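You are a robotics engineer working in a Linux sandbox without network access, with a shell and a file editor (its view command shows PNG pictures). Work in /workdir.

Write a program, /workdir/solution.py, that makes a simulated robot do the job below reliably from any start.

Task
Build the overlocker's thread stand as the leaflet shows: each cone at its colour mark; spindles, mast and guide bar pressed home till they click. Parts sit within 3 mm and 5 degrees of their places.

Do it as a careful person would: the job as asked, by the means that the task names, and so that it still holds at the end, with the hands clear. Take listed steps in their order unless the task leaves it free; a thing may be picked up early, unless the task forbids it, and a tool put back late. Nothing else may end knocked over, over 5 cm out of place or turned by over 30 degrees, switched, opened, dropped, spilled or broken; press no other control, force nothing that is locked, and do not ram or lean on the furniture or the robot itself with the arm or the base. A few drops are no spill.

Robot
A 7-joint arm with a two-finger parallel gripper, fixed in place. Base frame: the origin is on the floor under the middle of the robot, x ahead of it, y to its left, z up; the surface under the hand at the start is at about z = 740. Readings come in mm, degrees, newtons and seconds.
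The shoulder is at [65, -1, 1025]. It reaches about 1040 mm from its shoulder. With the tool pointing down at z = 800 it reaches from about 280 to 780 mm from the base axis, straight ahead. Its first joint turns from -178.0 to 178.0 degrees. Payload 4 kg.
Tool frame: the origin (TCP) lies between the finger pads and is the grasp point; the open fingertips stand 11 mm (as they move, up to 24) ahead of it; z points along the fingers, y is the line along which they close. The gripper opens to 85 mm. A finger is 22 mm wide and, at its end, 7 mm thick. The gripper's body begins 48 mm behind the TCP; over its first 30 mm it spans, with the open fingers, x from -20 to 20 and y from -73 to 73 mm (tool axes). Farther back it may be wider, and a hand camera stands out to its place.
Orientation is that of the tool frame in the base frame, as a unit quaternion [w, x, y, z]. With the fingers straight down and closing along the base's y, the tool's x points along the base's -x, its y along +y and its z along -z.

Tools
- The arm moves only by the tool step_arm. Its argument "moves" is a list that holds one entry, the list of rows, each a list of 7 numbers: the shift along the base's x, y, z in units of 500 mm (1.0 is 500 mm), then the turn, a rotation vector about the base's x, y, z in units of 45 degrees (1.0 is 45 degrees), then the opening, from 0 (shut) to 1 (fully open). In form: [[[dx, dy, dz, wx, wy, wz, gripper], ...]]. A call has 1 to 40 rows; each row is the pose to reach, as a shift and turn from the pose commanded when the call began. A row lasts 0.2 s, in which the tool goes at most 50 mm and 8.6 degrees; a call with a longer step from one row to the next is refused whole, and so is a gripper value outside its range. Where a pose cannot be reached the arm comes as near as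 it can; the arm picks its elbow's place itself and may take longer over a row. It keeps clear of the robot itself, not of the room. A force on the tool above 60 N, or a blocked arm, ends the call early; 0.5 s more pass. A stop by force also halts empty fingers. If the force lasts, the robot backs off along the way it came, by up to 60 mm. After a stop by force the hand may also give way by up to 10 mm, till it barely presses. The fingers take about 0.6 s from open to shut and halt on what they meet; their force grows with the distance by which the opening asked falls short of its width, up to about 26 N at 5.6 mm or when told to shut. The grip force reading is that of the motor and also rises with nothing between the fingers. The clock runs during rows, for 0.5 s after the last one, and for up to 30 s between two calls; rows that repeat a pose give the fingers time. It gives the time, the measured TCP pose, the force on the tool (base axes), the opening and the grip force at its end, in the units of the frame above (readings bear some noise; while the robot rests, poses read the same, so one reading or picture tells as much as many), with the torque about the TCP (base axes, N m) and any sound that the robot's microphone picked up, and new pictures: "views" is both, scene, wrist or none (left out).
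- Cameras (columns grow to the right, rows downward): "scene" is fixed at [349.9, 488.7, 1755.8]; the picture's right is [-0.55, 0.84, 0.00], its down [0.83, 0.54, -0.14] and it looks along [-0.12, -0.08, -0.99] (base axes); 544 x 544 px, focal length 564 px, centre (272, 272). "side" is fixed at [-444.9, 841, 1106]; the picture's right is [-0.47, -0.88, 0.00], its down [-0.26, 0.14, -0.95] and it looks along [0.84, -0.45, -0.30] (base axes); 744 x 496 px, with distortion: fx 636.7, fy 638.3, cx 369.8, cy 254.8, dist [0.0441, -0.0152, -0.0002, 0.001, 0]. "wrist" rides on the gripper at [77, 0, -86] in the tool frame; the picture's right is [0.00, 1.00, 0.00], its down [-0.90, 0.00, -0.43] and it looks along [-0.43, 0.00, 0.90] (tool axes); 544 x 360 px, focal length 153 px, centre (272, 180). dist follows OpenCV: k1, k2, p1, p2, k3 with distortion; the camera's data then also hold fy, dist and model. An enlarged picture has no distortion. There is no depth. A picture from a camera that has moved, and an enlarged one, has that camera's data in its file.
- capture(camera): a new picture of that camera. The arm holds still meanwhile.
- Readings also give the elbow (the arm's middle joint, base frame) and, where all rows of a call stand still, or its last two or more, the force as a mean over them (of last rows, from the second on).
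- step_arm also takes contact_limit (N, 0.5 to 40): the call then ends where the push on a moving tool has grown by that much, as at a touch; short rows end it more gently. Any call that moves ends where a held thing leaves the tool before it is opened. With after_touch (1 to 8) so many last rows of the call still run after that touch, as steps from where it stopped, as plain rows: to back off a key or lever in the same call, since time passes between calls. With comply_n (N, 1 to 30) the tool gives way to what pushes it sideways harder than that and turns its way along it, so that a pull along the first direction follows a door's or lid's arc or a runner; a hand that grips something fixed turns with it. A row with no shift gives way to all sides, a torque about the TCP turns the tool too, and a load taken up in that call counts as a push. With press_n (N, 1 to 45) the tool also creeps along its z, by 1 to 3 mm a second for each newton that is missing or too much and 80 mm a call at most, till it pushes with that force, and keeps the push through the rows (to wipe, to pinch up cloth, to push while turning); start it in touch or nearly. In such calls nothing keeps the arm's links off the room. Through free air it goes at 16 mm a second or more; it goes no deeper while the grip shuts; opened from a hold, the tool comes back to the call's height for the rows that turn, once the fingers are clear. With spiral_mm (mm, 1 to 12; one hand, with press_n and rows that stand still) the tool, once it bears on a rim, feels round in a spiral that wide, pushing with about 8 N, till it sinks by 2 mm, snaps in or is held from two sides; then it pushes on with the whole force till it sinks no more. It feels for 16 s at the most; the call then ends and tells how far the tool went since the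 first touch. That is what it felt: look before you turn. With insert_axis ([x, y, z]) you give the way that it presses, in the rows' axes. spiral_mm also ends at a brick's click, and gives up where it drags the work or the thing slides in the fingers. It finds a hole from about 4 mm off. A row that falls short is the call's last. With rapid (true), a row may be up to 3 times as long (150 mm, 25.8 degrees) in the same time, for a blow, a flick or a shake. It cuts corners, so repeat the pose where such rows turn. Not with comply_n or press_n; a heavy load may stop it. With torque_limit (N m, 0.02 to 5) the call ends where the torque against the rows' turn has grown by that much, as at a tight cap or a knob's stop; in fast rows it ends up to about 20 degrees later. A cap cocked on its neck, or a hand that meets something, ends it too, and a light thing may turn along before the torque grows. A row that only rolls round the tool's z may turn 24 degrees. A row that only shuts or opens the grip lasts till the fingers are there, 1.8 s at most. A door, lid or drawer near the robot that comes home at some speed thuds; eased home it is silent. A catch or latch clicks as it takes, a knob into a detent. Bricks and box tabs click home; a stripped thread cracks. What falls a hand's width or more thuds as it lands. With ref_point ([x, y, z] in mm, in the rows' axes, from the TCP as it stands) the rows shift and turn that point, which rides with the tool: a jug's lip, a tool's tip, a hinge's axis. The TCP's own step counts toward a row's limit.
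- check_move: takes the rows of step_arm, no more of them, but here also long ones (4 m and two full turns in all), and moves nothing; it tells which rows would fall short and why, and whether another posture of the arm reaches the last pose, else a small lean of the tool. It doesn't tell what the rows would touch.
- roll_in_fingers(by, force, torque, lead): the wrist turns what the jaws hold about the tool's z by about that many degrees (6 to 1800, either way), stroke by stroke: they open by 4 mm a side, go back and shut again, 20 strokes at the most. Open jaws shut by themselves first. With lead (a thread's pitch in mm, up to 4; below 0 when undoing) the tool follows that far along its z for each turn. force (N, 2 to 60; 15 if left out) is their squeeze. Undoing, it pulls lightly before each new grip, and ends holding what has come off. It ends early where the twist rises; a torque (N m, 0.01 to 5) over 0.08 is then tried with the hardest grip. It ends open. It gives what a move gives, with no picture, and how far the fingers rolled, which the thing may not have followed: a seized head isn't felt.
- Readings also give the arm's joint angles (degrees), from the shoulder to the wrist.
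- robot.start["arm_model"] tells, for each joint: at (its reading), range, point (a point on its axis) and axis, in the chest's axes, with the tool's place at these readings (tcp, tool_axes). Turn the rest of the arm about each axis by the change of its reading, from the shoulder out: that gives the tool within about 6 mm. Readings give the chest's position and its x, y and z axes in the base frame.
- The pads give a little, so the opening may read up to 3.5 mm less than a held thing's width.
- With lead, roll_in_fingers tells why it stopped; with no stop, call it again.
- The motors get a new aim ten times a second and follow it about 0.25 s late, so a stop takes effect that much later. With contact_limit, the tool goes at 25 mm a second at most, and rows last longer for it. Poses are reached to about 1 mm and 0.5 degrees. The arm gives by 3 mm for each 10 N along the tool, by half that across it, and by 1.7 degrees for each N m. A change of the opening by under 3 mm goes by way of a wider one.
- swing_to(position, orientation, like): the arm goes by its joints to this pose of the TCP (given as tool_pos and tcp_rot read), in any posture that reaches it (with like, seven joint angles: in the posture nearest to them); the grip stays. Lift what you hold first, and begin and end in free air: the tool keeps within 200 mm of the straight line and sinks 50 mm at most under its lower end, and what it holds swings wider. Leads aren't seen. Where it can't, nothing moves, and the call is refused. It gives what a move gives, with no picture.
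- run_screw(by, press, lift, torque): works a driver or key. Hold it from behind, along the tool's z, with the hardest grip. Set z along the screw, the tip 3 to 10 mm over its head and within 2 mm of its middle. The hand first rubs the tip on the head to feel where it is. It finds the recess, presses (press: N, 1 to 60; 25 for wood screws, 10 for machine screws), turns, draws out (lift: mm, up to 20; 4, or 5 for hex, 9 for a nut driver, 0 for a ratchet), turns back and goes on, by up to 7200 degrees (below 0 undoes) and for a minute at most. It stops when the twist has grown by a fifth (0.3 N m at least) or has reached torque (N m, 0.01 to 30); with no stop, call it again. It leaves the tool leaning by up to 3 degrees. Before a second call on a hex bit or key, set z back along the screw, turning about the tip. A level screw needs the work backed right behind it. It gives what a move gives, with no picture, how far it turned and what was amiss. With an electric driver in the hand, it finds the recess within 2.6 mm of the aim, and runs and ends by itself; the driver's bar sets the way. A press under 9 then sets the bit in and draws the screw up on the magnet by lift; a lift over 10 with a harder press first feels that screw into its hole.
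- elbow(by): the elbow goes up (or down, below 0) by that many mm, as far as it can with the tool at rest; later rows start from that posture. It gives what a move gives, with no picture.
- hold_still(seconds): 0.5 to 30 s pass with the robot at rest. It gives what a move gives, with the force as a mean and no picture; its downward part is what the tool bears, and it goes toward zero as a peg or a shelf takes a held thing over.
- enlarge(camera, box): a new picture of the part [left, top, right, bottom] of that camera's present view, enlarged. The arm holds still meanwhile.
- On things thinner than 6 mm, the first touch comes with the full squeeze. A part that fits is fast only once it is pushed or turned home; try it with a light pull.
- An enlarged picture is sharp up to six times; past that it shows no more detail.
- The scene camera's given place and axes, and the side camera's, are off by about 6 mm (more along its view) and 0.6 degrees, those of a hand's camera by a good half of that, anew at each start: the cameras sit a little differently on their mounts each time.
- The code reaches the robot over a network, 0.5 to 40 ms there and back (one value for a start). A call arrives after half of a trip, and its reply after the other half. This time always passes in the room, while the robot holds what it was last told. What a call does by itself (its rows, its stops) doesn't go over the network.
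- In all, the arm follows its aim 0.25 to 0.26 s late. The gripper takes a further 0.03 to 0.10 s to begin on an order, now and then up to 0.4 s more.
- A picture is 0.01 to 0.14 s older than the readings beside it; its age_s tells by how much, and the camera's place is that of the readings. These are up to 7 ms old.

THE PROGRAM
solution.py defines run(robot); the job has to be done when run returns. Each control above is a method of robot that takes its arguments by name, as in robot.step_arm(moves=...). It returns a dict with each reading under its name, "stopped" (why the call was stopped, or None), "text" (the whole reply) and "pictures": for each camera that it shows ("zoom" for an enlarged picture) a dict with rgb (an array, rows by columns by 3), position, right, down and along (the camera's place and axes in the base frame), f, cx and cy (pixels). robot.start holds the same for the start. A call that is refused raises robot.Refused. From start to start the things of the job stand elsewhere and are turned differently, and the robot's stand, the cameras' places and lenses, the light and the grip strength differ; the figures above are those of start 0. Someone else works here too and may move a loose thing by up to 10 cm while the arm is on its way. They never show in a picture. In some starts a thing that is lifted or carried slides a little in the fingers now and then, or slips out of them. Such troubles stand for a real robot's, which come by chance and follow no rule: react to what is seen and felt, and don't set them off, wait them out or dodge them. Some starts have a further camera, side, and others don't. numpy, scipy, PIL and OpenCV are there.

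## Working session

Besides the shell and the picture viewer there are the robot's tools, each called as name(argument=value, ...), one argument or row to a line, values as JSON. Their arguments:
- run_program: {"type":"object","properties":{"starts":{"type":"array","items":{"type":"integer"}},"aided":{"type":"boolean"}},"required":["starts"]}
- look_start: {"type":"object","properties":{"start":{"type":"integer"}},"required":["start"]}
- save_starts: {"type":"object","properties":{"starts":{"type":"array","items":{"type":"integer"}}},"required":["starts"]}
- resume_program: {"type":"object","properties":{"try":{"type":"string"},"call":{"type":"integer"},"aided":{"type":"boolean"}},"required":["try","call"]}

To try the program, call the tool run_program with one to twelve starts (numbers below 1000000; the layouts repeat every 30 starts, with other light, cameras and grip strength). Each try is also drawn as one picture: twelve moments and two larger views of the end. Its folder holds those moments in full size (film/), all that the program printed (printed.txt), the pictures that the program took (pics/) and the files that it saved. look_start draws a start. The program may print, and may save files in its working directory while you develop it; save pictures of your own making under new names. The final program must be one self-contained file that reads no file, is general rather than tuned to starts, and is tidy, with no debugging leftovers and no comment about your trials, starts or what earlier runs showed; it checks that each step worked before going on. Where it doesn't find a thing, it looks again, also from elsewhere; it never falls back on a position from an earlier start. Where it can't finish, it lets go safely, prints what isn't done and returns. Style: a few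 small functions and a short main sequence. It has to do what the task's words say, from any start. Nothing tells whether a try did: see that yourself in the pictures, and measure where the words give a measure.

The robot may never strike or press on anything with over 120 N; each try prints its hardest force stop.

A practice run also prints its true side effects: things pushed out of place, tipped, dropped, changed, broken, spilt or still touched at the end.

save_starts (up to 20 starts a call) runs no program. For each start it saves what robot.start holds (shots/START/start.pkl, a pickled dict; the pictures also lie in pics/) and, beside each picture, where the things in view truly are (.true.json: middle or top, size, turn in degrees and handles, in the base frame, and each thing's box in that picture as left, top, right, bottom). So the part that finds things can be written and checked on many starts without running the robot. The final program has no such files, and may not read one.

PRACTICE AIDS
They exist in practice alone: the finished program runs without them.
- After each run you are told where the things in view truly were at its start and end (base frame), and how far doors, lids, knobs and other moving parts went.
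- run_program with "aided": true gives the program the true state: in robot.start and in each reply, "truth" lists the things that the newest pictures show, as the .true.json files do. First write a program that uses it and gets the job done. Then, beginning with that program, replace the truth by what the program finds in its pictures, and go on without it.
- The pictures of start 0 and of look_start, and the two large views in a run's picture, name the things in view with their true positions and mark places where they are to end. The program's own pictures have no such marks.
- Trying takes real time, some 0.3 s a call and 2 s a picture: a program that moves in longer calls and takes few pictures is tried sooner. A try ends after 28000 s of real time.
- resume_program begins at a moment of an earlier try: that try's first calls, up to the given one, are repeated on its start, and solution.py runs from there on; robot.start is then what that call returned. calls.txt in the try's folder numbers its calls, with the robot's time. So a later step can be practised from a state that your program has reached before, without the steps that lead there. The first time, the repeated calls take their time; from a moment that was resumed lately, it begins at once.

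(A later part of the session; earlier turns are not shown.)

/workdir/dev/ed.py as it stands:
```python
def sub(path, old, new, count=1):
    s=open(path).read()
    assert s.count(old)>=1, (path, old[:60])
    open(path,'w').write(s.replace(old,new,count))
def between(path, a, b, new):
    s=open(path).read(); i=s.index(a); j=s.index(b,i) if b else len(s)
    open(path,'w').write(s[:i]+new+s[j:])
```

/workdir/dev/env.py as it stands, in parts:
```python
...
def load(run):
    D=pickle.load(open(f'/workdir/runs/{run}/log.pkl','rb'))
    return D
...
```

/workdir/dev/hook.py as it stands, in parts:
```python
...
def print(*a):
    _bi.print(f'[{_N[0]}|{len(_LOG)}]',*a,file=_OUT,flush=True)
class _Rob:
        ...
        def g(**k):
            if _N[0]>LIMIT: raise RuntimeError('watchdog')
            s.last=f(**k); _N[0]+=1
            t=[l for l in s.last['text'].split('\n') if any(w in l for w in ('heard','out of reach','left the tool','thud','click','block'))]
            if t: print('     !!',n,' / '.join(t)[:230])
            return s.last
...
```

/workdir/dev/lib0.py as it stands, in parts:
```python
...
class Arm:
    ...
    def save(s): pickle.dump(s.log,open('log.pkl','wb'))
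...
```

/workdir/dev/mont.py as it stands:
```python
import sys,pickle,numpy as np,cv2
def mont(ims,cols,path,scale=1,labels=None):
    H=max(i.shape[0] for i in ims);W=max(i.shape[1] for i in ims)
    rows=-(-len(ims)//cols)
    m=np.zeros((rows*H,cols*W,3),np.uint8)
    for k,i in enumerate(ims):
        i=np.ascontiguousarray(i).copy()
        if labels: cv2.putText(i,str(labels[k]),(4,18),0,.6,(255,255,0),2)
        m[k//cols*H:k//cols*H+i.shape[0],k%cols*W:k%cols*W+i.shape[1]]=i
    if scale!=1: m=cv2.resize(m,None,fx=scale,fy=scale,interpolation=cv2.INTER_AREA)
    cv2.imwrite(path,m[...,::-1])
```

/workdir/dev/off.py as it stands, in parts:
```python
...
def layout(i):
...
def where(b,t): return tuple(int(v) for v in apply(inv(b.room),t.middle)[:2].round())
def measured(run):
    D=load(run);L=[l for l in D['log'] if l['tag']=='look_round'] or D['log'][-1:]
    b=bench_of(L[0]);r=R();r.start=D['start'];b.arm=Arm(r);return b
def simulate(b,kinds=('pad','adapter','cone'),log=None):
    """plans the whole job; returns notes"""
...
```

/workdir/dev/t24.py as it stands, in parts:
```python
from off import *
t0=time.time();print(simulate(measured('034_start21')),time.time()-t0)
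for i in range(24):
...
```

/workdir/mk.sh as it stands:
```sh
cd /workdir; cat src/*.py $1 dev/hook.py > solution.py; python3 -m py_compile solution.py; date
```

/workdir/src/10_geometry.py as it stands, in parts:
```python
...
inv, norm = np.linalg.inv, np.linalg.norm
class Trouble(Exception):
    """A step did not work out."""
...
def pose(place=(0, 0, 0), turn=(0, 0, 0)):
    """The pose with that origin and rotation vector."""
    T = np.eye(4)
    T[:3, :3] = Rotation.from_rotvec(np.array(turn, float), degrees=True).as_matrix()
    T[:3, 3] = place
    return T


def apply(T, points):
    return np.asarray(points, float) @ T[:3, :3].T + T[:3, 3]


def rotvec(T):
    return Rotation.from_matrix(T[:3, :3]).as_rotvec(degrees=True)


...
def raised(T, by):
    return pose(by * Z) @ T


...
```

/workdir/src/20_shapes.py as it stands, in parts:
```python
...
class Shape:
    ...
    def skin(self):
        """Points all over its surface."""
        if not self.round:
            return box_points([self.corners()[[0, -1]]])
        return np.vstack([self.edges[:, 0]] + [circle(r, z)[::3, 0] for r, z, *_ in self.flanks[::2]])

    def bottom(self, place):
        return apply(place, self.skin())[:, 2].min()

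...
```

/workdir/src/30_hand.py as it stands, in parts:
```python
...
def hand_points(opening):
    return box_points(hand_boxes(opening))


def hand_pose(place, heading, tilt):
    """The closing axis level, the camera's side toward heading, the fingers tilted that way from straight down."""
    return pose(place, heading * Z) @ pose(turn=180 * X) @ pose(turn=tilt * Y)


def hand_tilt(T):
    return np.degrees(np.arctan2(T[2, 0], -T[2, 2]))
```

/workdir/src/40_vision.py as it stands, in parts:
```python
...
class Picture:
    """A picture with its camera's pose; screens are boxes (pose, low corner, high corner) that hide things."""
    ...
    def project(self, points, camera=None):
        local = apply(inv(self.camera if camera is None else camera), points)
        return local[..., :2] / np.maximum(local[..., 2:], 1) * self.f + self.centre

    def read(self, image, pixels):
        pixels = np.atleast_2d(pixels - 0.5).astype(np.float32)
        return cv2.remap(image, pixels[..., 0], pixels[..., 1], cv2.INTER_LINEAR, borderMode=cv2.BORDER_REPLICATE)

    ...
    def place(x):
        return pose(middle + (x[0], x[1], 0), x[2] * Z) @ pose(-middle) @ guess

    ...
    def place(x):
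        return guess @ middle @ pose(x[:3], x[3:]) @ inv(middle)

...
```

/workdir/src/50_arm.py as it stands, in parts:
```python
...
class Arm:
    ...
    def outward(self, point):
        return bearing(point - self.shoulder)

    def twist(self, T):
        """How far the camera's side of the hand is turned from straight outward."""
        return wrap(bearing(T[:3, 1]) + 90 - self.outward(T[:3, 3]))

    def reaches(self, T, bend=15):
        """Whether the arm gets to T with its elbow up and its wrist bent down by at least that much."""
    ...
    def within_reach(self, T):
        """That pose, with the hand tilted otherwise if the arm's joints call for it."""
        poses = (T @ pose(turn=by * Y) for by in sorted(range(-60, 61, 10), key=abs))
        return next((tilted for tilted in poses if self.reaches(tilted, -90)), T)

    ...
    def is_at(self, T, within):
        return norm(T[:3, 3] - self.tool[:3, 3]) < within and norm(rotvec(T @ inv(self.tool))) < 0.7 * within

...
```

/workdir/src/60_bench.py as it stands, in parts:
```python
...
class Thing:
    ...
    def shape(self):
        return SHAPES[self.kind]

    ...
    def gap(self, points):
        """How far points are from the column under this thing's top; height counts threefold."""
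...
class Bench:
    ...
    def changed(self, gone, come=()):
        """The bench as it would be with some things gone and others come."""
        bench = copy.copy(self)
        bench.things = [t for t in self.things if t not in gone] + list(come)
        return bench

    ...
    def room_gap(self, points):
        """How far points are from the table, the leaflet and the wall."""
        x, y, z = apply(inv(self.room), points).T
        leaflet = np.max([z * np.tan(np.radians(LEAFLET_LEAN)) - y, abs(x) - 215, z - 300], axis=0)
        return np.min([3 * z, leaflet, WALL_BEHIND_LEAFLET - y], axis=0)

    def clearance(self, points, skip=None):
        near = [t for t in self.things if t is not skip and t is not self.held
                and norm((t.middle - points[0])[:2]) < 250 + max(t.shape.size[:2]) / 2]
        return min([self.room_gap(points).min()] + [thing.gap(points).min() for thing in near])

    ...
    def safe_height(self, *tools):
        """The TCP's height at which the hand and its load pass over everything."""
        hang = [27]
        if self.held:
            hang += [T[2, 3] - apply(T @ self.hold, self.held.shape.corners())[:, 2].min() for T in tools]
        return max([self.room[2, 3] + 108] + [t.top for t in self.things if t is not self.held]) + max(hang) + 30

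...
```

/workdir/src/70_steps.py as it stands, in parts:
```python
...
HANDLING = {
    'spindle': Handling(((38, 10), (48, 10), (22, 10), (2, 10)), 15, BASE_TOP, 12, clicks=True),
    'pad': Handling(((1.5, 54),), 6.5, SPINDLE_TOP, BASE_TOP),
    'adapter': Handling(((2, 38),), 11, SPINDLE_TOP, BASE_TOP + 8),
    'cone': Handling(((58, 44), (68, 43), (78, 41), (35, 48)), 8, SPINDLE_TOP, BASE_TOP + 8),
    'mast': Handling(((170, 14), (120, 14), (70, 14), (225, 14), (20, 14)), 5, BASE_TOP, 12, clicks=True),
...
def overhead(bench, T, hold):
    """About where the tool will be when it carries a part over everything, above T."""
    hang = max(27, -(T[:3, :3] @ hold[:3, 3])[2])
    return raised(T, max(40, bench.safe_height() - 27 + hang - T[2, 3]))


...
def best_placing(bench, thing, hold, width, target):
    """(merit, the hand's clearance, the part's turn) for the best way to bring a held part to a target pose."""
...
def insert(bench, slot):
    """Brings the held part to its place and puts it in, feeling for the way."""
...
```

```bash
cd /workdir && grep -hE 'no longer where|in the way|fingers met|base is not' runs/0[012]*/out.txt | sed 's/.*TROUBLE//' | sort | uniq -c; grep -E 'no longer where|in the way|fingers met|base is not' runs/0[012]*/out.txt | cut -c1-140 | head -40; echo; grep -E '  aim ' runs/0[12]*/out.txt | python3 -c "
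import sys,re
for l in sys.stdin:
    v=re.findall(r'\[([^\]|]*)\]',l)
    try:
        x=[float(a) for a in v[-1].split()]
        if max(map(abs,x))>4: print(l.strip()[:120])
    except Exception: pass
" | head -20
```

```text
      1     raise Trouble('the base is no longer where it was')
      3  the adapter is no longer where it was
      1  the base is no longer where it was
      4  the base is not to be seen
      5  the cone is no longer where it was
      6  the fingers met something beside the adapter
      2  the mast is no longer where it was
      2  the pad is no longer where it was
     12  the spindle is no longer where it was
      1 <run_path>.Trouble: the base is no longer where it was
      1 [17|0] Stopped: the base is not to be seen. Not done: spindle, spindle, spindle, spindle, pad, pad, pad, pad, adapter, adapter, adapter, adapter, cone, cone, cone, cone, mast, bar
      1 [31|12] GAVE UP the spindle is no longer where it was
      1 [39|14] GAVE UP the spindle is no longer where it was
      1 [427|119] GAVE UP the spindle is no longer where it was
      1 [572|216] Stopped: the spindle is no longer where it was. Not done: spindle, spindle, spindle, spindle, pad, pad, pad, pad, adapter, adapter, adapter, adapter, cone, cone, cone, cone, mast, bar
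runs/009_start1/out.txt:[249|49] TROUBLE the fingers met something beside the adapter
runs/009_start1/out.txt:[302|59] TROUBLE the fingers met something beside the adapter
runs/009_start1/out.txt:[312|61] TROUBLE the fingers met something beside the adapter
runs/009_start1/out.txt:[322|63] TROUBLE the fingers met something beside the adapter
runs/009_start1/out.txt:[332|65] TROUBLE the fingers met something beside the adapter
runs/012_start19/out.txt:[405|79] TROUBLE the base is no longer where it was
runs/012_start19/out.txt:    raise Trouble('the base is no longer where it was')
runs/012_start19/out.txt:<run_path>.Trouble: the base is no longer where it was
runs/015_start0/out.txt:[157|38] TROUBLE the pad is no longer where it was
runs/017_start8/out.txt:[309|72] TROUBLE the adapter is no longer where it was
runs/018_start4/out.txt:[7|0] TROUBLE the base is not to be seen
runs/018_start4/out.txt:[14|0] TROUBLE the base is not to be seen
runs/018_start7/out.txt:[10|0] TROUBLE the base is not to be seen
runs/018_start7/out.txt:[17|0] TROUBLE the base is not to be seen
runs/018_start7/out.txt:[17|0] Stopped: the base is not to be seen. Not done: spindle, spindle, spindle, spindle, pad, pad, pad, pad, adapte
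runs/019_start4/out.txt:[212|54] TROUBLE the fingers met something beside the adapter
runs/019_start7/out.txt:[186|49] TROUBLE the cone is no longer where it was
runs/020_start10/out.txt:[88|21] TROUBLE the cone is no longer where it was
runs/020_start11/out.txt:[72|19] TROUBLE the spindle is no longer where it was
runs/020_start11/out.txt:[444|116] TROUBLE the spindle is no longer where it was
runs/021_start12/out.txt:[53|15] TROUBLE the spindle is no longer where it was
runs/021_start13/out.txt:[31|12] GAVE UP the spindle is no longer where it was
runs/021_start13/out.txt:[39|14] GAVE UP the spindle is no longer where it was
runs/022_start14/out.txt:[153|54] TROUBLE the spindle is no longer where it was
runs/022_start15/out.txt:[301|79] TROUBLE the spindle is no longer where it was
runs/022_start15/out.txt:[413|114] TROUBLE the spindle is no longer where it was
runs/022_start15/out.txt:[427|119] TROUBLE the spindle is no longer where it was
runs/022_start15/out.txt:[427|119] GAVE UP the spindle is no longer where it was
runs/024_start12/out.txt:[292|68] TROUBLE the adapter is no longer where it was
runs/024_start13/out.txt:[548|208] TROUBLE the spindle is no longer where it was
runs/024_start13/out.txt:[554|210] TROUBLE the spindle is no longer where it was
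runs/024_start13/out.txt:[560|212] TROUBLE the spindle is no longer where it was
runs/024_start13/out.txt:[566|214] TROUBLE the spindle is no longer where it was
runs/024_start13/out.txt:[572|216] TROUBLE the spindle is no longer where it was
runs/024_start13/out.txt:[572|216] Stopped: the spindle is no longer where it was. Not done: spindle, spindle, spindle, spindle, pad, pad, p
runs/024_start18/out.txt:[250|52] TROUBLE the pad is no longer where it was
runs/027_start1/out.txt:[976|297] TROUBLE the adapter is no longer where it was
runs/027_start18/out.txt:[1054|247] TROUBLE the cone is no longer where it was
runs/027_start18/out.txt:[1619|437] TROUBLE the cone is no longer where it was
runs/029_start33/out.txt:[381|83] TROUBLE the cone is no longer where it was

runs/028_start3/out.txt:[225|46]   aim mast 0.92 [ 1.32 14.62  0.  ]
```

```bash
cd /workdir/dev && cat > t25.py <<'E'
from env import *
# things that changed place while the hand was far away
for run in sorted(glob.glob('/workdir/runs/0[012]*/log.pkl')):
    r=run.split('/')[-2]
    try: D=load(r)
    except Exception as e: continue
    L=D['log']
    if len(L)<60 or not D['start'].get('truth'): continue
    bs=[t for t in D['start']['truth'] if 'base' in t['name']][0];B=inv(pose([*bs['centre'][:2],740],bs['yaw']*Z))
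    known=[(t['name'],np.array(t['centre'])) for t in D['start']['truth']];out=[];lastheld=None
    for i,l in enumerate(L):
        for t in l['truth'] or []:
            c=np.array(t['centre'])
            if c[2]<800 and t['tilt']<2 and abs(c[2]-{'base':752,'pad':744,'adapter':757,'cone':794,'spindle':781}.get(t['name'].split()[-1],0))<1.5 and all(n!=t['name'] or norm(c-k)>8 for n,k in known):
                d=min([norm(c-k) for n,k in known if n==t['name']],default=999)
                known.append((t['name'],c))
                if i>6 or t['name']!='spindle': out.append(f"{i}:{l['tag']}:{t['name']}{apply(B,c)[:2].round()} d{d:.0f}")
    print(r,len(L),' | '.join(out)[:300])
E
timeout 550 python3 t25.py
```

```text
Traceback (most recent call last):
  File "/workdir/dev/t25.py", line 7, in <module>
    L=D['log']
      ~^^^^^^^
TypeError: list indices must be integers or slices, not str
```

```bash
cd /workdir/dev && sed -i "s/    L=D\['log'\]/    if not isinstance(D,dict): continue\n    L=D['log']/" t25.py && timeout 550 python3 t25.py
```

```text
006_start0 64 
009_start1 65 
012_start19 80 56:aim_at:red thread cone[-281. -220.] d215
012_start2 90 40:aim_at:red thread cone[-266. -227.] d197 | 42:aim_at:black thread cone[-189. -160.] d108 | 44:aim_at:black thread cone[ 127. -100.] d322 | 46:aim_at:felt pad[-253. -104.] d35
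017_start4 120 54:look_round:red thread cone[-286. -207.] d205
017_start5 146 
017_start6 128 
017_start7 118 
017_start8 120 71:aim_at:cone adapter[ 102. -100.] d63
017_start9 120 
019_start4 66 36:prepare:cone adapter[-97. -90.] d33
020_start10 69 17:look_round:cone adapter[-254. -151.] d87 | 19:look_round:white thread cone[-112. -206.] d396 | 23:look_round:yellow thread cone[-17. -83.] d322 | 25:look_round:yellow thread cone[283. -71.] d67 | 47:look_round:cone adapter[-190. -113.] d12 | 47:look_round:cone adapter[-172.  -73.] d34 | 63:look_r
020_start11 145 26:look_round:red thread cone[-158. -153.] d210 | 28:look_round:red thread cone[ 62. -89.] d229 | 39:scan:felt pad[-285.  -85.] d18 | 56:scan:yellow thread cone[192. -69.] d60
023_start16 65 
024_start12 134 67:aim_at:cone adapter[  30. -113.] d38 | 68:scan:cone adapter[ -19. -105.] d17
024_start15 97 35:look_round:cone adapter[ 40. -97.] d70 | 37:look_round:yellow thread cone[ 166. -104.] d143
024_start18 141 50:look_round:red thread cone[-257. -227.] d170 | 51:aim_at:felt pad[-289.   38.] d54 | 52:scan:felt pad[-299.   -0.] d40
024_start30 138 
025_start15 62 
026_start13 74 
026_start15 97 47:scan:cone adapter[ 105. -120.] d13 | 66:scan:felt pad[-180. -158.] d36 | 85:look_round:cone adapter[215.  -4.] d148
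028_start3 89 26:measure_hold:cone adapter[ -44. -100.] d9
028_start39 72 19:scan:cone adapter[ -82. -122.] d32 | 19:scan:cone adapter[  53. -123.] d39
029_start33 128 52:look_round:red thread cone[-239. -216.] d203
029_start38 144 
029_start44 134 39:scan:felt pad[-155. -116.] d53 | 58:look_round:red thread cone[-279. -193.] d208
```

```bash
cd /workdir && python3 - <<'E'
import sys; sys.path.insert(0,'dev')
from ed import *
s=open('src/10_geometry.py').read().rstrip('\n')
open('src/10_geometry.py','w').write(s+'''


def in_steps(poses, step):
    """The straight way from pose to pose in short steps, without the first pose."""
    path = []
    for last, T in itertools.pairwise(poses):
        shift, turn = T[:3, 3] - last[:3, 3], rotvec(T @ inv(last))
        count = int(max(norm(shift) / step, norm(turn) / 7)) + 1
        for k in range(1, count + 1):
            path.append(pose(turn=turn * k / count) @ last)
            path[-1][:3, 3] = last[:3, 3] + shift * k / count
    return path


def distinct(poses):
    return poses[:1] + [T for before, T in itertools.pairwise(poses) if abs(T - before).max() > 1e-3]


''')
between('src/50_arm.py',"        path, last = [], self.aim\n","        while path:","        path = in_steps([self.aim, *waypoints], step)\n")
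between('src/60_bench.py',"    def travel(self","    def straighten_arm",'''    def headroom(self, points):
        """How far points are above the table and all that stands under or close beside them."""
        flat = points * (1, 1, 0) + self.room[2, 3] * Z
        floors = [np.where(self.room_gap(flat + 20 * Z) < 10, np.inf, flat[:, 2])]
        floors += [np.where(t.gap(flat) < 20, t.top, 0) for t in self.things]
        return (points[:, 2] - np.max(floors, axis=0)).min()

    def lowered(self, way, least):
        """That way, as low as the hand and its load can go, so that a part which slips has not far to fall."""
        load = np.vstack([hand_points(self.grasp.width), apply(self.hold, self.held.shape.skin())])
        way = way[:1] + in_steps(distinct(way), 35)
        spare = ndimage.minimum_filter1d([self.headroom(apply(T, load)) - 25 for T in way], 3)
        low = [raised(T, -max(0, min(by, T[2, 3] - least))) for T, by in zip(way, spare)]
        return low if all(self.arm.reaches(T, -90) for T in low) else way

    def travel(self, goal):
        """Up, over by a lane well clear of the leaflet and of the table's edge, and down to the goal."""
        arm, start = self.arm, self.arm.aim
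        height = self.safe_height(start, goal)
        up, over = (raised(T, max(0, height - T[2, 3])) for T in (start, goal))
        way = [up, over]
        if norm(over[:3, 3] - up[:3, 3]) > 100 or norm(rotvec(goal @ inv(start))) > 30:
            backs = [apply(inv(self.room), T[:3, 3])[1] for T in way]
            lane = [pose(self.room[:3, 1] * (np.clip(y, -200 if self.held else y, -110) - y)) @ T
                    for T, y in zip(way, backs)]
            ends = np.array([(*T[:3, 3], arm.twist(T), hand_tilt(T)) for T in lane])
            way[1:1] = [hand_pose(place, arm.outward(place) + twist, tilt)
                        for *place, twist, tilt in np.linspace(*ends, 7)]
        way = [arm.within_reach(T) for T in way]
        if self.held:
            way = self.lowered(way, min(start[2, 3], goal[2, 3]))
        if arm.follow(distinct([start, *way, goal])[1:]) or not arm.is_at(goal, 6):
            raise Trouble('the arm was stopped on its way')

''')
E
cd dev; cat > t26.py <<'E'
from off import *
def log(b,g,target,slot):
    c=b.changed([g.thing]);c.held,c.hold,c.grasp=g.thing,g.hold,g;arm=b.arm;how=HANDLING[g.thing.kind]
    arm.aim=raised(g.tool,25);turn=best_placing(b,g.thing,g.hold,g.width,target)[2]
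    def follow(w):
        p=in_steps([arm.aim,*w],40);arm.aim=arm.tool=w[-1]
        load=np.vstack([hand_points(g.width),apply(g.hold,g.thing.shape.skin())])
        cl=min(c.clearance(apply(T,load)) for T in in_steps(p[3:],8)) if len(p)>4 else 99
        print(f'  {g.thing.kind[:3]}{where(b,g.thing)} rows {len(p)} cl {cl:.0f}:',' '.join(str(round(g.thing.shape.bottom(T@g.hold)-740)) for T in p))
    arm.follow=follow
    t0=time.time()
    if slot is None: c.travel(raised(target@pose(turn=turn*Z),45)@inv(g.hold))
    else:
        at=lambda h,x=0,y=0:b.base.place@pose((slot+x,y,h),turn*Z)@inv(g.hold)
        c.travel(overhead(c,at(how.entry,0,-100),g.hold))
        if slot in(0,50): c.travel(at(how.entry+30,*{'spindle': (np.sign(slot) * 87 - slot, 0), 'mast': (0, -20)}.get(g.thing.kind, (0, 0))))
b=measured('034_start21') if sys.argv[1]=='m' else layout(int(sys.argv[1]))
print(simulate(b,list(HANDLING),log))
E
python3 t26.py 20; python3 t26.py m | grep -v spi
```

```text
  spi(216, -263) rows 20 cl 37: 66 103 103 103 103 84 65 49 33 33 59 59 59 59 59 59 59 59 99 138
  spi(216, -215) rows 18 cl 37: 60 91 91 91 91 73 54 33 33 59 59 59 59 59 59 59 99 138
  spi(264, -263) rows 19 cl 28: 66 103 103 103 103 103 93 91 91 73 54 33 33 33 59 59 59 99 138
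  spi(264, -263) rows 14 cl 40: 99 59 59 59 59 59 54 82 110 138 138 110 82 54
  spi(264, -215) rows 13 cl 26: 54 73 91 93 93 93 93 74 55 33 68 103 138
  pad(-316, -251) rows 12 cl 53: 33 33 33 58 59 59 59 59 59 86 114 141
  pad(-280, -163) rows 17 cl 38: 52 79 79 79 59 59 59 59 59 59 59 59 59 59 86 114 141
  pad(-232, -296) rows 19 cl 68: 25 42 59 59 59 59 59 59 59 59 59 59 59 59 59 59 86 114 141
  pad(-232, -296) rows 6 cl 55: 116 116 129 141 141 116
  pad(104, -182) rows 16 cl 23: 47 47 47 25 25 25 25 25 28 36 44 44 44 76 109 142
  ada(-95, -173) rows 7 cl 76: 25 47 55 55 83 110 138
  ada(-192, -163) rows 10 cl 33: 41 41 25 25 25 25 25 63 100 138
  ada(26, -165) rows 6 cl 76: 25 25 25 63 101 139
  ada(26, -165) rows 6 cl 46: 116 116 127 139 139 116
  ada(163, -296) rows 19 cl 33: 47 47 47 47 47 45 45 45 45 43 43 36 25 25 25 25 63 100 138
  con(214, -141) rows 9 cl 27: 49 49 49 49 25 25 63 100 138
  con(-226, -77) rows 14 cl 32: 33 49 70 91 91 91 91 70 49 25 61 98 134 170
  con(211, -60) rows 19 cl 28: 61 98 134 170 170 170 165 165 165 165 136 107 78 49 25 61 98 134 170
  con(211, -60) rows 8 cl 28: 143 116 116 143 170 170 143 116
  con(-308, -86) rows 17 cl 27: 25 25 25 25 25 25 49 49 49 49 49 25 25 61 98 134 170
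  mas(0, -292) rows 36 cl 90: 62 99 137 174 211 248 285 323 323 323 323 311 299 288 277 266 256 246 236 227 218 210 203 196 190 185 180 176 173 171 169 168 168 169 170 170
  mas(0, -292) rows 6 cl 20: 170 170 170 131 93 54
  bar(0, -239) rows 9 cl 56: 58 92 125 158 163 198 233 267 302
  bar(0, -239) rows 8 cl 90: 292 292 292 292 292 292 292 292
[]
  pad(-37, -166) rows 8 cl 59: 54 59 59 59 59 86 114 141
  pad(-200, -189) rows 10 cl 66: 59 59 59 59 59 59 59 86 114 141
  pad(-240, -279) rows 18 cl 55: 25 25 25 50 59 59 59 59 59 59 59 59 59 59 59 86 114 141
  pad(-240, -279) rows 6 cl 42: 116 116 128 141 141 116
  con(-275, -87) rows 13 cl 37: 45 65 65 35 30 25 25 25 25 25 25 25 45
  pad(-281, 60) rows 31 cl 24: 64 103 143 143 130 117 125 125 133 133 133 133 133 133 133 133 96 59 59 59 57 59 59 59 59 59 59 59 87 115 143
  ada(71, -160) rows 8 cl 73: 25 25 45 59 59 59 98 138
  ada(-120, -155) rows 7 cl 41: 25 25 25 25 63 100 138
  ada(317, -23) rows 22 cl 40: 57 89 97 115 133 133 133 133 133 133 133 133 133 96 59 59 59 57 25 63 100 138
  ada(317, -23) rows 5 cl 44: 116 116 138 138 116
  ada(165, -179) rows 10 cl 32: 38 38 37 25 25 25 25 63 100 138
  con(226, -84) rows 11 cl 32: 41 49 49 49 49 49 49 25 63 100 138
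  con(-196, -77) rows 25 cl 24: 61 97 134 170 170 132 95 57 74 91 91 91 91 74 57 49 49 49 25 25 25 61 97 134 170
  con(-196, -77) rows 8 cl 28: 143 116 116 143 170 170 143 116
  con(305, -143) rows 18 cl 24: 47 47 49 49 49 49 49 37 25 25 25 25 25 25 61 97 134 170
  con(-249, -280) rows 19 cl 35: 25 25 25 25 25 25 25 25 25 25 25 25 25 25 25 61 97 134 170
  mas(-7, -274) rows 33 cl 36: 29 34 40 47 56 55 55 45 50 50 50 50 45 40 29 29 34 33 32 38 51 50 49 48 47 45 44 25 26 62 98 134 170
  mas(-7, -274) rows 11 cl 20: 131 93 54 54 91 128 165 165 128 91 54
  bar(41, -236) rows 10 cl 43: 28 59 89 120 151 154 191 228 265 302
  bar(41, -236) rows 9 cl 90: 292 292 292 292 292 292 292 292 292
['aside cone(-275, -87)->(-249, -280)', 'pad(-281, 60) tilt 55 tw -38 room 3.8']
```

```bash
cd /workdir && python3 - <<'E'
import sys; sys.path.insert(0,'dev')
from ed import *
between('src/60_bench.py',"    def lowered(self","    def travel",'''    def lowered(self, way):
        """That way, rising no sooner than the hand and its load must, so that a part has not far to fall."""
        load = np.vstack([hand_points(self.grasp.width), apply(self.hold, self.held.shape.skin())])
        way, heights = way[:1] + in_steps(distinct(way), 35), [self.arm.aim[2, 3]]
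        for T in way:
            spare = min(self.headroom(apply(T, load)) - 25, T[2, 3] - heights[-1])
            while spare > 0 and not self.arm.reaches(raised(T, -spare), -90):
                spare -= 20
            heights.append(T[2, 3] - max(spare, 0))
        return [raised(T, height - T[2, 3]) for T, height in zip(way, heights[2:] + heights[-1:])]

''')
sub('src/60_bench.py',"""        if self.held:
            way = self.lowered(way, min(start[2, 3], goal[2, 3]))
        if arm.follow(distinct([start, *way, goal])[1:]) or""","""        way = distinct([start, *(self.lowered(way) if self.held else way), goal])
        if arm.follow(way[1:]) or""")
E
cd dev; python3 t26.py 20; python3 t26.py 6 | grep -E 'mas|bar'; python3 t26.py 3 | grep -E 'mas|bar'
```

```text
  spi(216, -263) rows 17 cl 40: 66 103 103 103 103 103 103 103 103 103 103 103 103 103 103 103 138
  spi(216, -215) rows 17 cl 37: 60 91 91 91 91 91 91 91 91 91 91 91 91 91 91 115 138
  spi(264, -263) rows 17 cl 36: 66 103 103 103 103 103 103 103 103 103 103 103 103 103 103 103 138
  spi(264, -263) rows 10 cl 40: 138 138 138 138 138 138 138 110 82 54
  spi(264, -215) rows 11 cl 26: 54 73 91 93 93 93 93 93 93 116 138
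  pad(-316, -251) rows 12 cl 53: 33 33 33 58 59 59 59 59 59 86 114 141
  pad(-280, -163) rows 16 cl 39: 52 79 79 79 79 79 79 79 79 79 79 79 79 79 110 141
  pad(-232, -296) rows 19 cl 68: 25 42 59 59 59 59 59 59 59 59 59 59 59 59 59 59 86 114 141
  pad(-232, -296) rows 4 cl 99: 141 141 141 116
  pad(104, -182) rows 16 cl 40: 47 47 47 47 47 47 47 47 47 47 47 47 47 79 110 142
  ada(-95, -173) rows 7 cl 76: 25 47 55 55 83 110 138
  ada(-192, -163) rows 10 cl 41: 41 41 41 41 41 41 41 74 106 138
  ada(26, -165) rows 6 cl 76: 25 25 25 63 101 139
  ada(26, -165) rows 4 cl 99: 139 139 139 116
  ada(163, -296) rows 19 cl 35: 47 47 47 47 47 47 47 47 47 47 47 47 47 47 47 47 77 108 138
  con(214, -141) rows 9 cl 49: 49 49 49 49 49 49 79 108 138
  con(-226, -77) rows 11 cl 32: 33 49 70 91 91 91 91 91 91 130 170
  con(211, -60) rows 12 cl 69: 61 98 134 170 170 170 170 170 170 170 170 170
  con(211, -60) rows 5 cl 28: 170 170 170 143 116
  con(-308, -86) rows 17 cl 37: 25 25 25 25 25 25 49 49 49 49 49 49 49 79 110 140 170
  mas(0, -292) rows 32 cl 33: 45 45 45 57 57 56 56 56 55 55 54 50 49 48 47 46 51 50 50 49 48 47 47 45 44 64 84 105 106 106 138 170
  mas(0, -292) rows 6 cl 20: 170 170 170 131 93 54
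  bar(0, -239) rows 9 cl 60: 60 94 129 163 163 198 233 267 302
  bar(0, -239) rows 8 cl 90: 300 299 297 295 294 292 292 292
[]
  mas(0, -292) rows 31 cl 46: 45 45 45 57 57 56 56 56 55 55 54 54 49 48 47 52 51 50 50 49 48 47 47 45 44 64 94 125 126 148 170
  mas(0, -292) rows 6 cl 20: 170 170 170 131 93 54
  bar(0, -239) rows 9 cl 69: 62 99 135 172 172 205 237 270 302
  bar(0, -239) rows 9 cl 86: 300 299 297 295 294 292 292 292 292
  mas(0, -292) rows 27 cl 40: 45 45 66 88 88 76 61 59 59 58 57 51 49 54 53 51 50 49 47 45 44 74 104 106 106 138 170
  mas(0, -292) rows 6 cl 20: 170 170 170 131 93 54
  bar(0, -239) rows 9 cl 69: 62 99 135 172 172 205 237 270 302
  bar(0, -239) rows 8 cl 90: 300 299 297 295 294 292 292 292
```

```bash
cd /workdir/dev && cat > t27.py <<'E'
from off import *
ims=[]
for i in range(24):
    b=layout(i);p=Picture(b.arm.robot.start['pictures']['scene'])
    xs,ys=np.meshgrid(np.arange(-400,520,2.4),np.arange(130,-380,-2.4))
    uv=p.project(apply(b.room,np.stack([xs,ys,0*xs],-1))).astype(np.float32)
    im=cv2.remap(b.arm.robot.start['pictures']['scene']['rgb'],uv[...,0],uv[...,1],cv2.INTER_LINEAR)
    im[::4,int(720/2.4)]=(0,255,255)
    ims.append(im)
from PIL import Image
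Image.fromarray(np.vstack([np.hstack(ims[k:k+4]) for k in range(0,24,4)])).save('/workdir/pics/tops.png')
E
python3 t27.py
```

```text
(no output)
```

View /workdir/pics/tops.png

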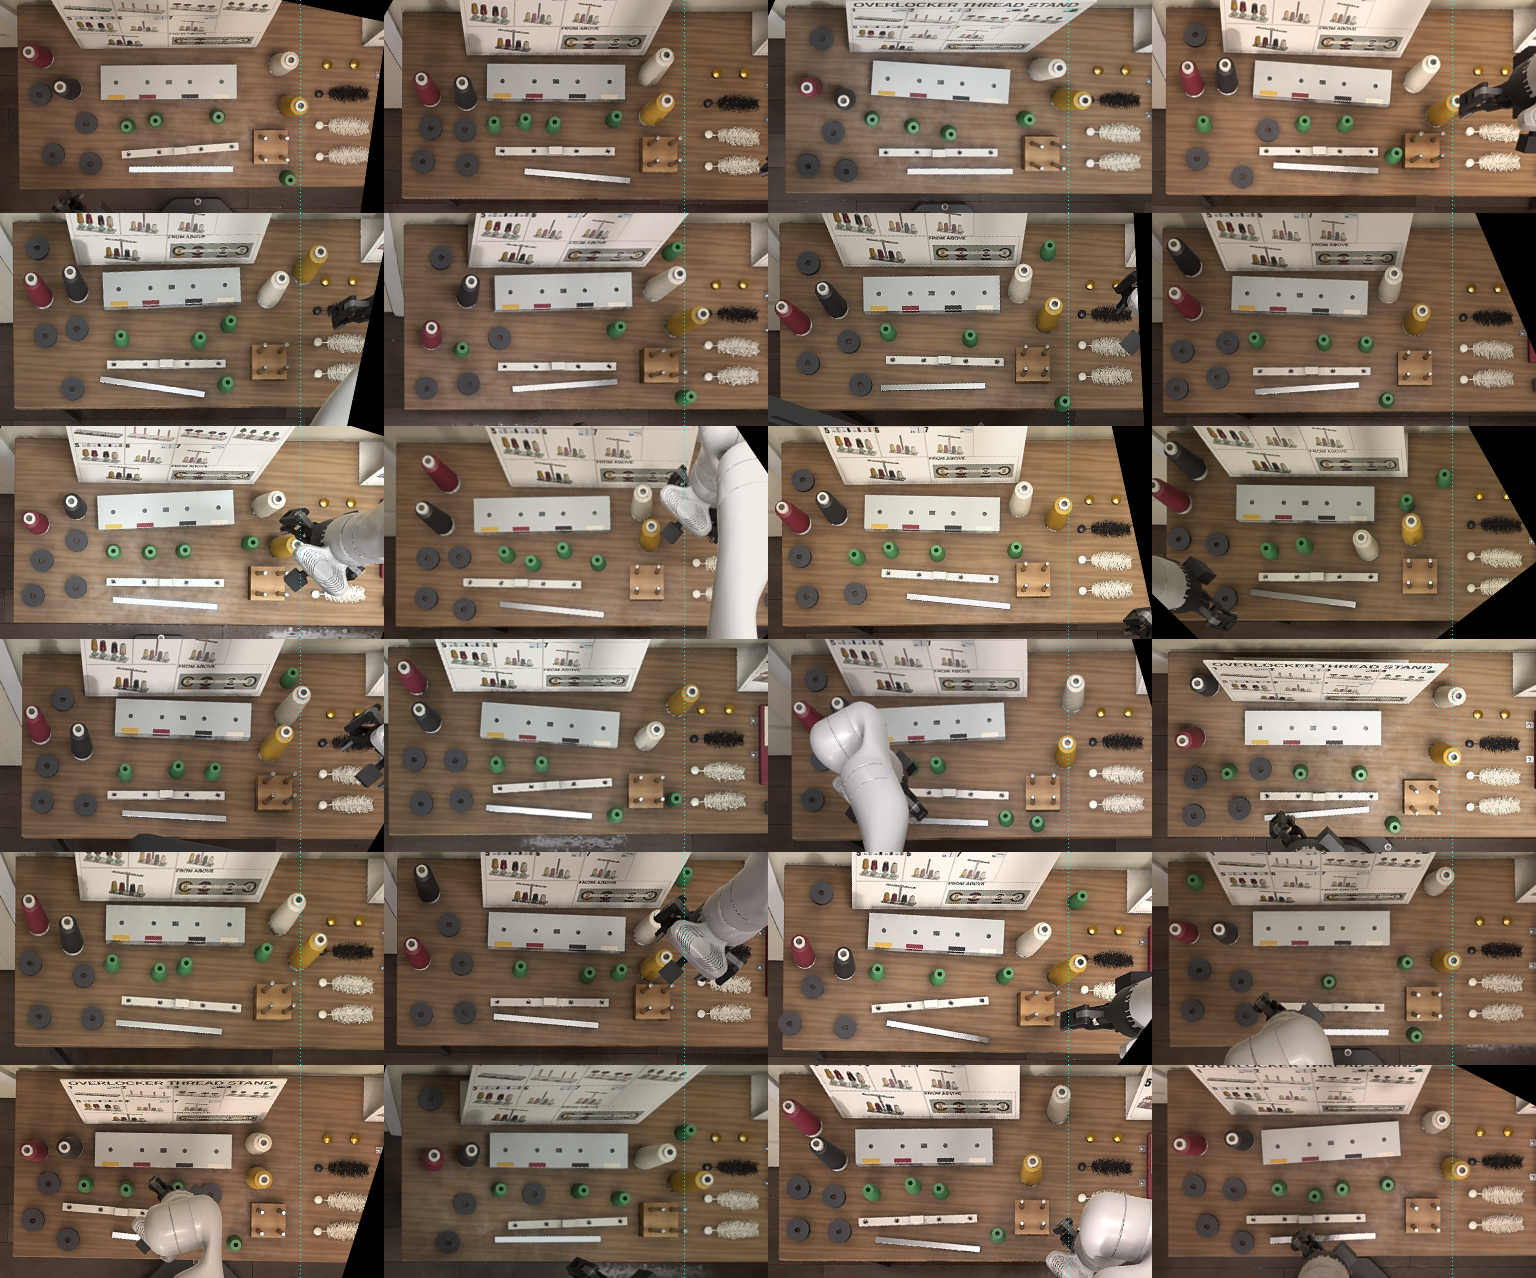

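```bash
cd /workdir && python3 - <<'E'
import sys; sys.path.insert(0,'dev')
from ed import *
sub('src/60_bench.py',"""        floors = [np.where(self.room_gap(flat + 20 * Z) < 10, np.inf, flat[:, 2])]
""","""        clutter = 45 * (abs(apply(inv(self.base.place), flat)[:, 0]) > 350)    # beyond the patch with the parts
        floors = [np.where(self.room_gap(flat + 20 * Z) < 10, np.inf, flat[:, 2] + clutter)]
""")
E
cat dev/e8.py; sh mk.sh
```

```text
LIMIT=900
def prepare(b,left):
    global insert
    arm=b.arm;rng=np.random.default_rng(int(abs(b.base.place[0,3])*10)+SEED);armed=[0];call=arm.call
    def dropping(control,**k):
        if control=='step_arm' and armed[0] and b.held and len(k['moves'][0])>7 and 'contact_limit' not in k and foot_height(b)>15:
            rows=k['moves'][0];r=int(rng.integers(len(rows)//3,len(rows)-1));armed[0]-=1
            if armed[0]==0:
                k['moves']=[rows[:r]+[[*row[:6],min(1,(arm.width+10)/85)] for row in rows[r:r+2]]]
                call(control,**k);rep=dict(call(control,moves=[[[0,0,0,0,0,0,min(1,(arm.width+10)/85)]]*2+[[0]*7]*6],views='wrist'));rep['stopped']='emulated';print('DROP',b.held.kind,r,len(rows),apply(inv(b.base.place),rep['tool_pos']))
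                return rep
        return call(control,**k)
    arm.call=dropping
    for i,step in enumerate(left):
        armed[0]=int(rng.choice([1,1,1,2])) if i in DROPS else 0
        persist(lambda:build_in(b,*step),6,lambda:recover(b))
    return []
SEED=3;DROPS=(16,17)
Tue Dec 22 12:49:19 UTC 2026
```

run_program(
  starts=[21,22,18,10],
  aided=true,
)

```text
start 21: the program ran to its end; ended at 782 s after 565 calls; force stops 0; side effects: none; picture: runs/035_start21/film.png
truly, at the start (base frame, mm): thread stand base middle [430.0, 575.0, 752.0], turned -45.0 degrees; felt pad middle [307.0, 874.0, 744.0], turned -95.0 degrees; cone adapter middle [270.0, 607.0, 757.0], turned 122.0 degrees; yellow thread cone middle [582.0, 318.0, 794.0], turned 97.0 degrees; felt pad middle [98.0, 603.0, 744.0], turned 15.0 degrees; cone adapter middle [457.0, 391.0, 757.0], turned 54.0 degrees; red thread cone middle [207.0, 765.0, 794.0], turned -157.0 degrees; felt pad middle [190.0, 640.0, 744.0], turned 35.0 degrees; cone adapter middle [403.0, 471.0, 757.0], turned 119.0 degrees; black thread cone middle [271.0, 717.0, 794.0], turned 126.0 degrees; felt pad middle [322.0, 541.0, 744.0], turned 68.0 degrees; cone adapter middle [675.0, 395.0, 757.0], turned -35.0 degrees; white thread cone middle [567.0, 416.0, 794.0], turned 142.0 degrees; spindle middle [450.0, 293.0, 781.0], turned 135.0 degrees; spindle middle [484.0, 327.0, 781.0], turned 135.0 degrees; spindle middle [484.0, 260.0, 781.0], turned 135.0 degrees
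truly, at the end (base frame, mm): thread stand base middle [430.0, 575.0, 752.0], turned -45.0 degrees; felt pad middle [518.0, 486.0, 768.0], turned -102.0 degrees; cone adapter middle [395.0, 610.0, 789.0], turned 95.0 degrees; yellow thread cone middle [343.0, 664.0, 826.0], turned 111.0 degrees; felt pad middle [465.0, 541.0, 768.0], turned -33.0 degrees; cone adapter middle [517.0, 487.0, 789.0], turned 84.0 degrees; red thread cone middle [396.0, 610.0, 826.0], turned -173.0 degrees; felt pad middle [396.0, 611.0, 768.0], turned 33.0 degrees; cone adapter middle [343.0, 664.0, 789.0], turned 125.0 degrees; black thread cone middle [464.0, 540.0, 826.0], turned 67.0 degrees; felt pad middle [343.0, 664.0, 768.0], turned 93.0 degrees; cone adapter middle [465.0, 540.0, 789.0], turned -24.0 degrees; white thread cone middle [517.0, 486.0, 826.0], turned 148.0 degrees; spindle middle [343.0, 664.0, 789.0], turned 143.0 degrees; spindle middle [395.0, 611.0, 789.0], turned 142.0 degrees; spindle middle [466.0, 540.0, 789.0], turned 148.0 degrees

start 22: the program ran to its end; ended at 752 s after 548 calls; force stops 0; side effects: none; picture: runs/035_start22/film.png
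truly, at the start (base frame, mm): thread stand base middle [387.0, 554.0, 752.0], turned -44.0 degrees; felt pad middle [36.0, 631.0, 744.0], turned 40.0 degrees; cone adapter middle [341.0, 456.0, 757.0], turned 79.0 degrees; yellow thread cone middle [521.0, 332.0, 794.0], turned 134.0 degrees; felt pad middle [103.0, 559.0, 744.0], turned -125.0 degrees; cone adapter middle [303.0, 511.0, 757.0], turned -109.0 degrees; red thread cone middle [233.0, 784.0, 794.0], turned 53.0 degrees; felt pad middle [107.0, 700.0, 744.0], turned 128.0 degrees; cone adapter middle [364.0, 287.0, 757.0], turned -128.0 degrees; black thread cone middle [218.0, 685.0, 794.0], turned 154.0 degrees; felt pad middle [152.0, 627.0, 744.0], turned 116.0 degrees; cone adapter middle [223.0, 569.0, 757.0], turned 155.0 degrees; white thread cone middle [671.0, 394.0, 794.0], turned -176.0 degrees; spindle middle [415.0, 258.0, 781.0], turned 135.0 degrees; spindle middle [449.0, 292.0, 781.0], turned 135.0 degrees; spindle middle [449.0, 224.0, 781.0], turned 135.0 degrees
truly, at the end (base frame, mm): thread stand base middle [387.0, 554.0, 752.0], turned -44.0 degrees; felt pad middle [424.0, 520.0, 768.0], turned -10.0 degrees; cone adapter middle [351.0, 590.0, 789.0], turned 66.0 degrees; yellow thread cone middle [299.0, 640.0, 826.0], turned 129.0 degrees; felt pad middle [477.0, 468.0, 768.0], turned -149.0 degrees; cone adapter middle [424.0, 519.0, 789.0], turned -129.0 degrees; red thread cone middle [351.0, 588.0, 826.0], turned 36.0 degrees; felt pad middle [298.0, 642.0, 768.0], turned 132.0 degrees; cone adapter middle [477.0, 468.0, 789.0], turned -64.0 degrees; black thread cone middle [423.0, 520.0, 826.0], turned 120.0 degrees; felt pad middle [352.0, 589.0, 768.0],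 turned 36.0 degrees; cone adapter middle [299.0, 641.0, 789.0], turned 127.0 degrees; white thread cone middle [476.0, 466.0, 826.0], turned -133.0 degrees; spindle middle [423.0, 519.0, 789.0], turned 145.0 degrees; spindle middle [298.0, 641.0, 789.0], turned 144.0 degrees; spindle middle [476.0, 468.0, 789.0], turned 151.0 degrees

start 18: the program ran to its end; ended at 444 s after 295 calls; force stops 0; side effects: none; picture: runs/035_start18/film.png
truly, at the start (base frame, mm): thread stand base middle [724.0, 156.0, 752.0], turned -92.0 degrees; felt pad middle [502.0, 370.0, 744.0], turned 157.0 degrees; cone adapter middle [634.0, 294.0, 757.0], turned 90.0 degrees; yellow thread cone middle [633.0, -141.0, 794.0], turned 44.0 degrees; felt pad middle [824.0, 429.0, 744.0], turned 115.0 degrees; cone adapter middle [625.0, 149.0, 757.0], turned 75.0 degrees; red thread cone middle [669.0, 468.0, 794.0], turned 98.0 degrees; felt pad middle [509.0, 502.0, 744.0], turned 142.0 degrees; cone adapter middle [630.0, -12.0, 757.0], turned 117.0 degrees; black thread cone middle [643.0, 372.0, 794.0], turned 81.0 degrees; felt pad middle [599.0, 448.0, 744.0], turned -91.0 degrees; cone adapter middle [813.0, -185.0, 757.0], turned 75.0 degrees; white thread cone middle [703.0, -63.0, 794.0], turned -91.0 degrees; spindle middle [526.0, -61.0, 781.0], turned 90.0 degrees; spindle middle [574.0, -61.0, 781.0], turned 90.0 degrees; spindle middle [526.0, -109.0, 781.0], turned 90.0 degrees
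truly, at the end (base frame, mm): thread stand base middle [724.0, 156.0, 752.0], turned -92.0 degrees; felt pad middle [726.0, 206.0, 768.0], turned 158.0 degrees; cone adapter middle [634.0, 294.0, 757.0], turned 90.0 degrees; yellow thread cone middle [633.0, -141.0, 794.0], turned 44.0 degrees; felt pad middle [721.0, 105.0, 768.0], turned 53.0 degrees; cone adapter middle [625.0, 149.0, 757.0], turned 75.0 degrees; red thread cone middle [669.0, 468.0, 794.0], turned 98.0 degrees; felt pad middle [729.0, 280.0, 768.0], turned 77.0 degrees; cone adapter middle [630.0, -12.0, 757.0], turned 117.0 degrees; black thread cone middle [643.0, 372.0, 794.0], turned 80.0 degrees; felt pad middle [667.0, 418.0, 766.0], turned -16.0 degrees; cone adapter middle [813.0, -185.0, 757.0], turned 75.0 degrees; white thread cone middle [703.0, -63.0, 794.0], turned -91.0 degrees; spindle middle [729.0, 280.0, 789.0], turned 95.0 degrees; spindle middle [726.0, 206.0, 789.0], turned 94.0 degrees; spindle middle [657.0, 432.0, 757.0], turned 97.0 degrees

start 10: the program ran to its end; ended at 1195 s after 761 calls; force stops 0; side effects: none; picture: runs/035_start10/film.png
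truly, at the start (base frame, mm): thread stand base middle [430.0, 575.0, 752.0], turned -47.0 degrees; felt pad middle [78.0, 655.0, 744.0], turned -53.0 degrees; cone adapter middle [230.0, 634.0, 757.0], turned -87.0 degrees; yellow thread cone middle [628.0, 356.0, 794.0], turned -114.0 degrees; felt pad middle [165.0, 577.0, 744.0], turned -36.0 degrees; cone adapter middle [372.0, 503.0, 757.0], turned 144.0 degrees; red thread cone middle [193.0, 790.0, 794.0], turned 134.0 degrees; felt pad middle [135.0, 735.0, 744.0], turned 106.0 degrees; cone adapter middle [508.0, 374.0, 757.0], turned -120.0 degrees; black thread cone middle [270.0, 741.0, 794.0], turned -140.0 degrees; felt pad middle [272.0, 859.0, 744.0], turned 114.0 degrees; cone adapter middle [299.0, 588.0, 757.0], turned 31.0 degrees; white thread cone middle [592.0, 442.0, 794.0], turned 138.0 degrees; spindle middle [450.0, 293.0, 781.0], turned 135.0 degrees; spindle middle [484.0, 327.0, 781.0], turned 135.0 degrees; spindle middle [484.0, 260.0, 781.0], turned 135.0 degrees
truly, at the end (base frame, mm): thread stand base middle [430.0, 575.0, 752.0], turned -47.0 degrees; felt pad middle [396.0, 611.0, 768.0], turned -69.0 degrees; cone adapter middle [515.0, 485.0, 789.0], turned -59.0 degrees; yellow thread cone middle [343.0, 665.0, 826.0], turned -103.0 degrees; felt pad middle [465.0, 538.0, 768.0], turned -88.0 degrees; cone adapter middle [344.0, 665.0, 789.0], turned 130.0 degrees; red thread cone middle [396.0, 611.0, 826.0], turned 71.0 degrees; felt pad middle [346.0, 666.0, 768.0], turned 50.0 degrees; cone adapter middle [396.0, 611.0, 789.0], turned -116.0 degrees; black thread cone middle [462.0, 538.0, 826.0], turned 174.0 degrees; felt pad middle [515.0, 485.0, 768.0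], turned 124.0 degrees; cone adapter middle [463.0, 538.0, 789.0], turned 7.0 degrees; white thread cone middle [515.0, 484.0, 826.0], turned 141.0 degrees; spindle middle [345.0, 665.0, 789.0], turned 142.0 degrees; spindle middle [395.0, 611.0, 789.0], turned 141.0 degrees; spindle middle [464.0, 539.0, 789.0], turned 147.0 degrees
CRASH olution.py", line 469, in call
    return getattr(self.robot, control)(**arguments)
           ~~~~~~~~~~~~~~~~~~~~~~~~~~~~^^^^^^^^^^^^^
  File "solution.py", line 1658, in g
    if _N[0]>LIMIT: raise RuntimeError('watchdog')
                    ^^^^^^^^^^^^^^^^^^^^^^^^^^^^^^
RuntimeError: watchdog
```

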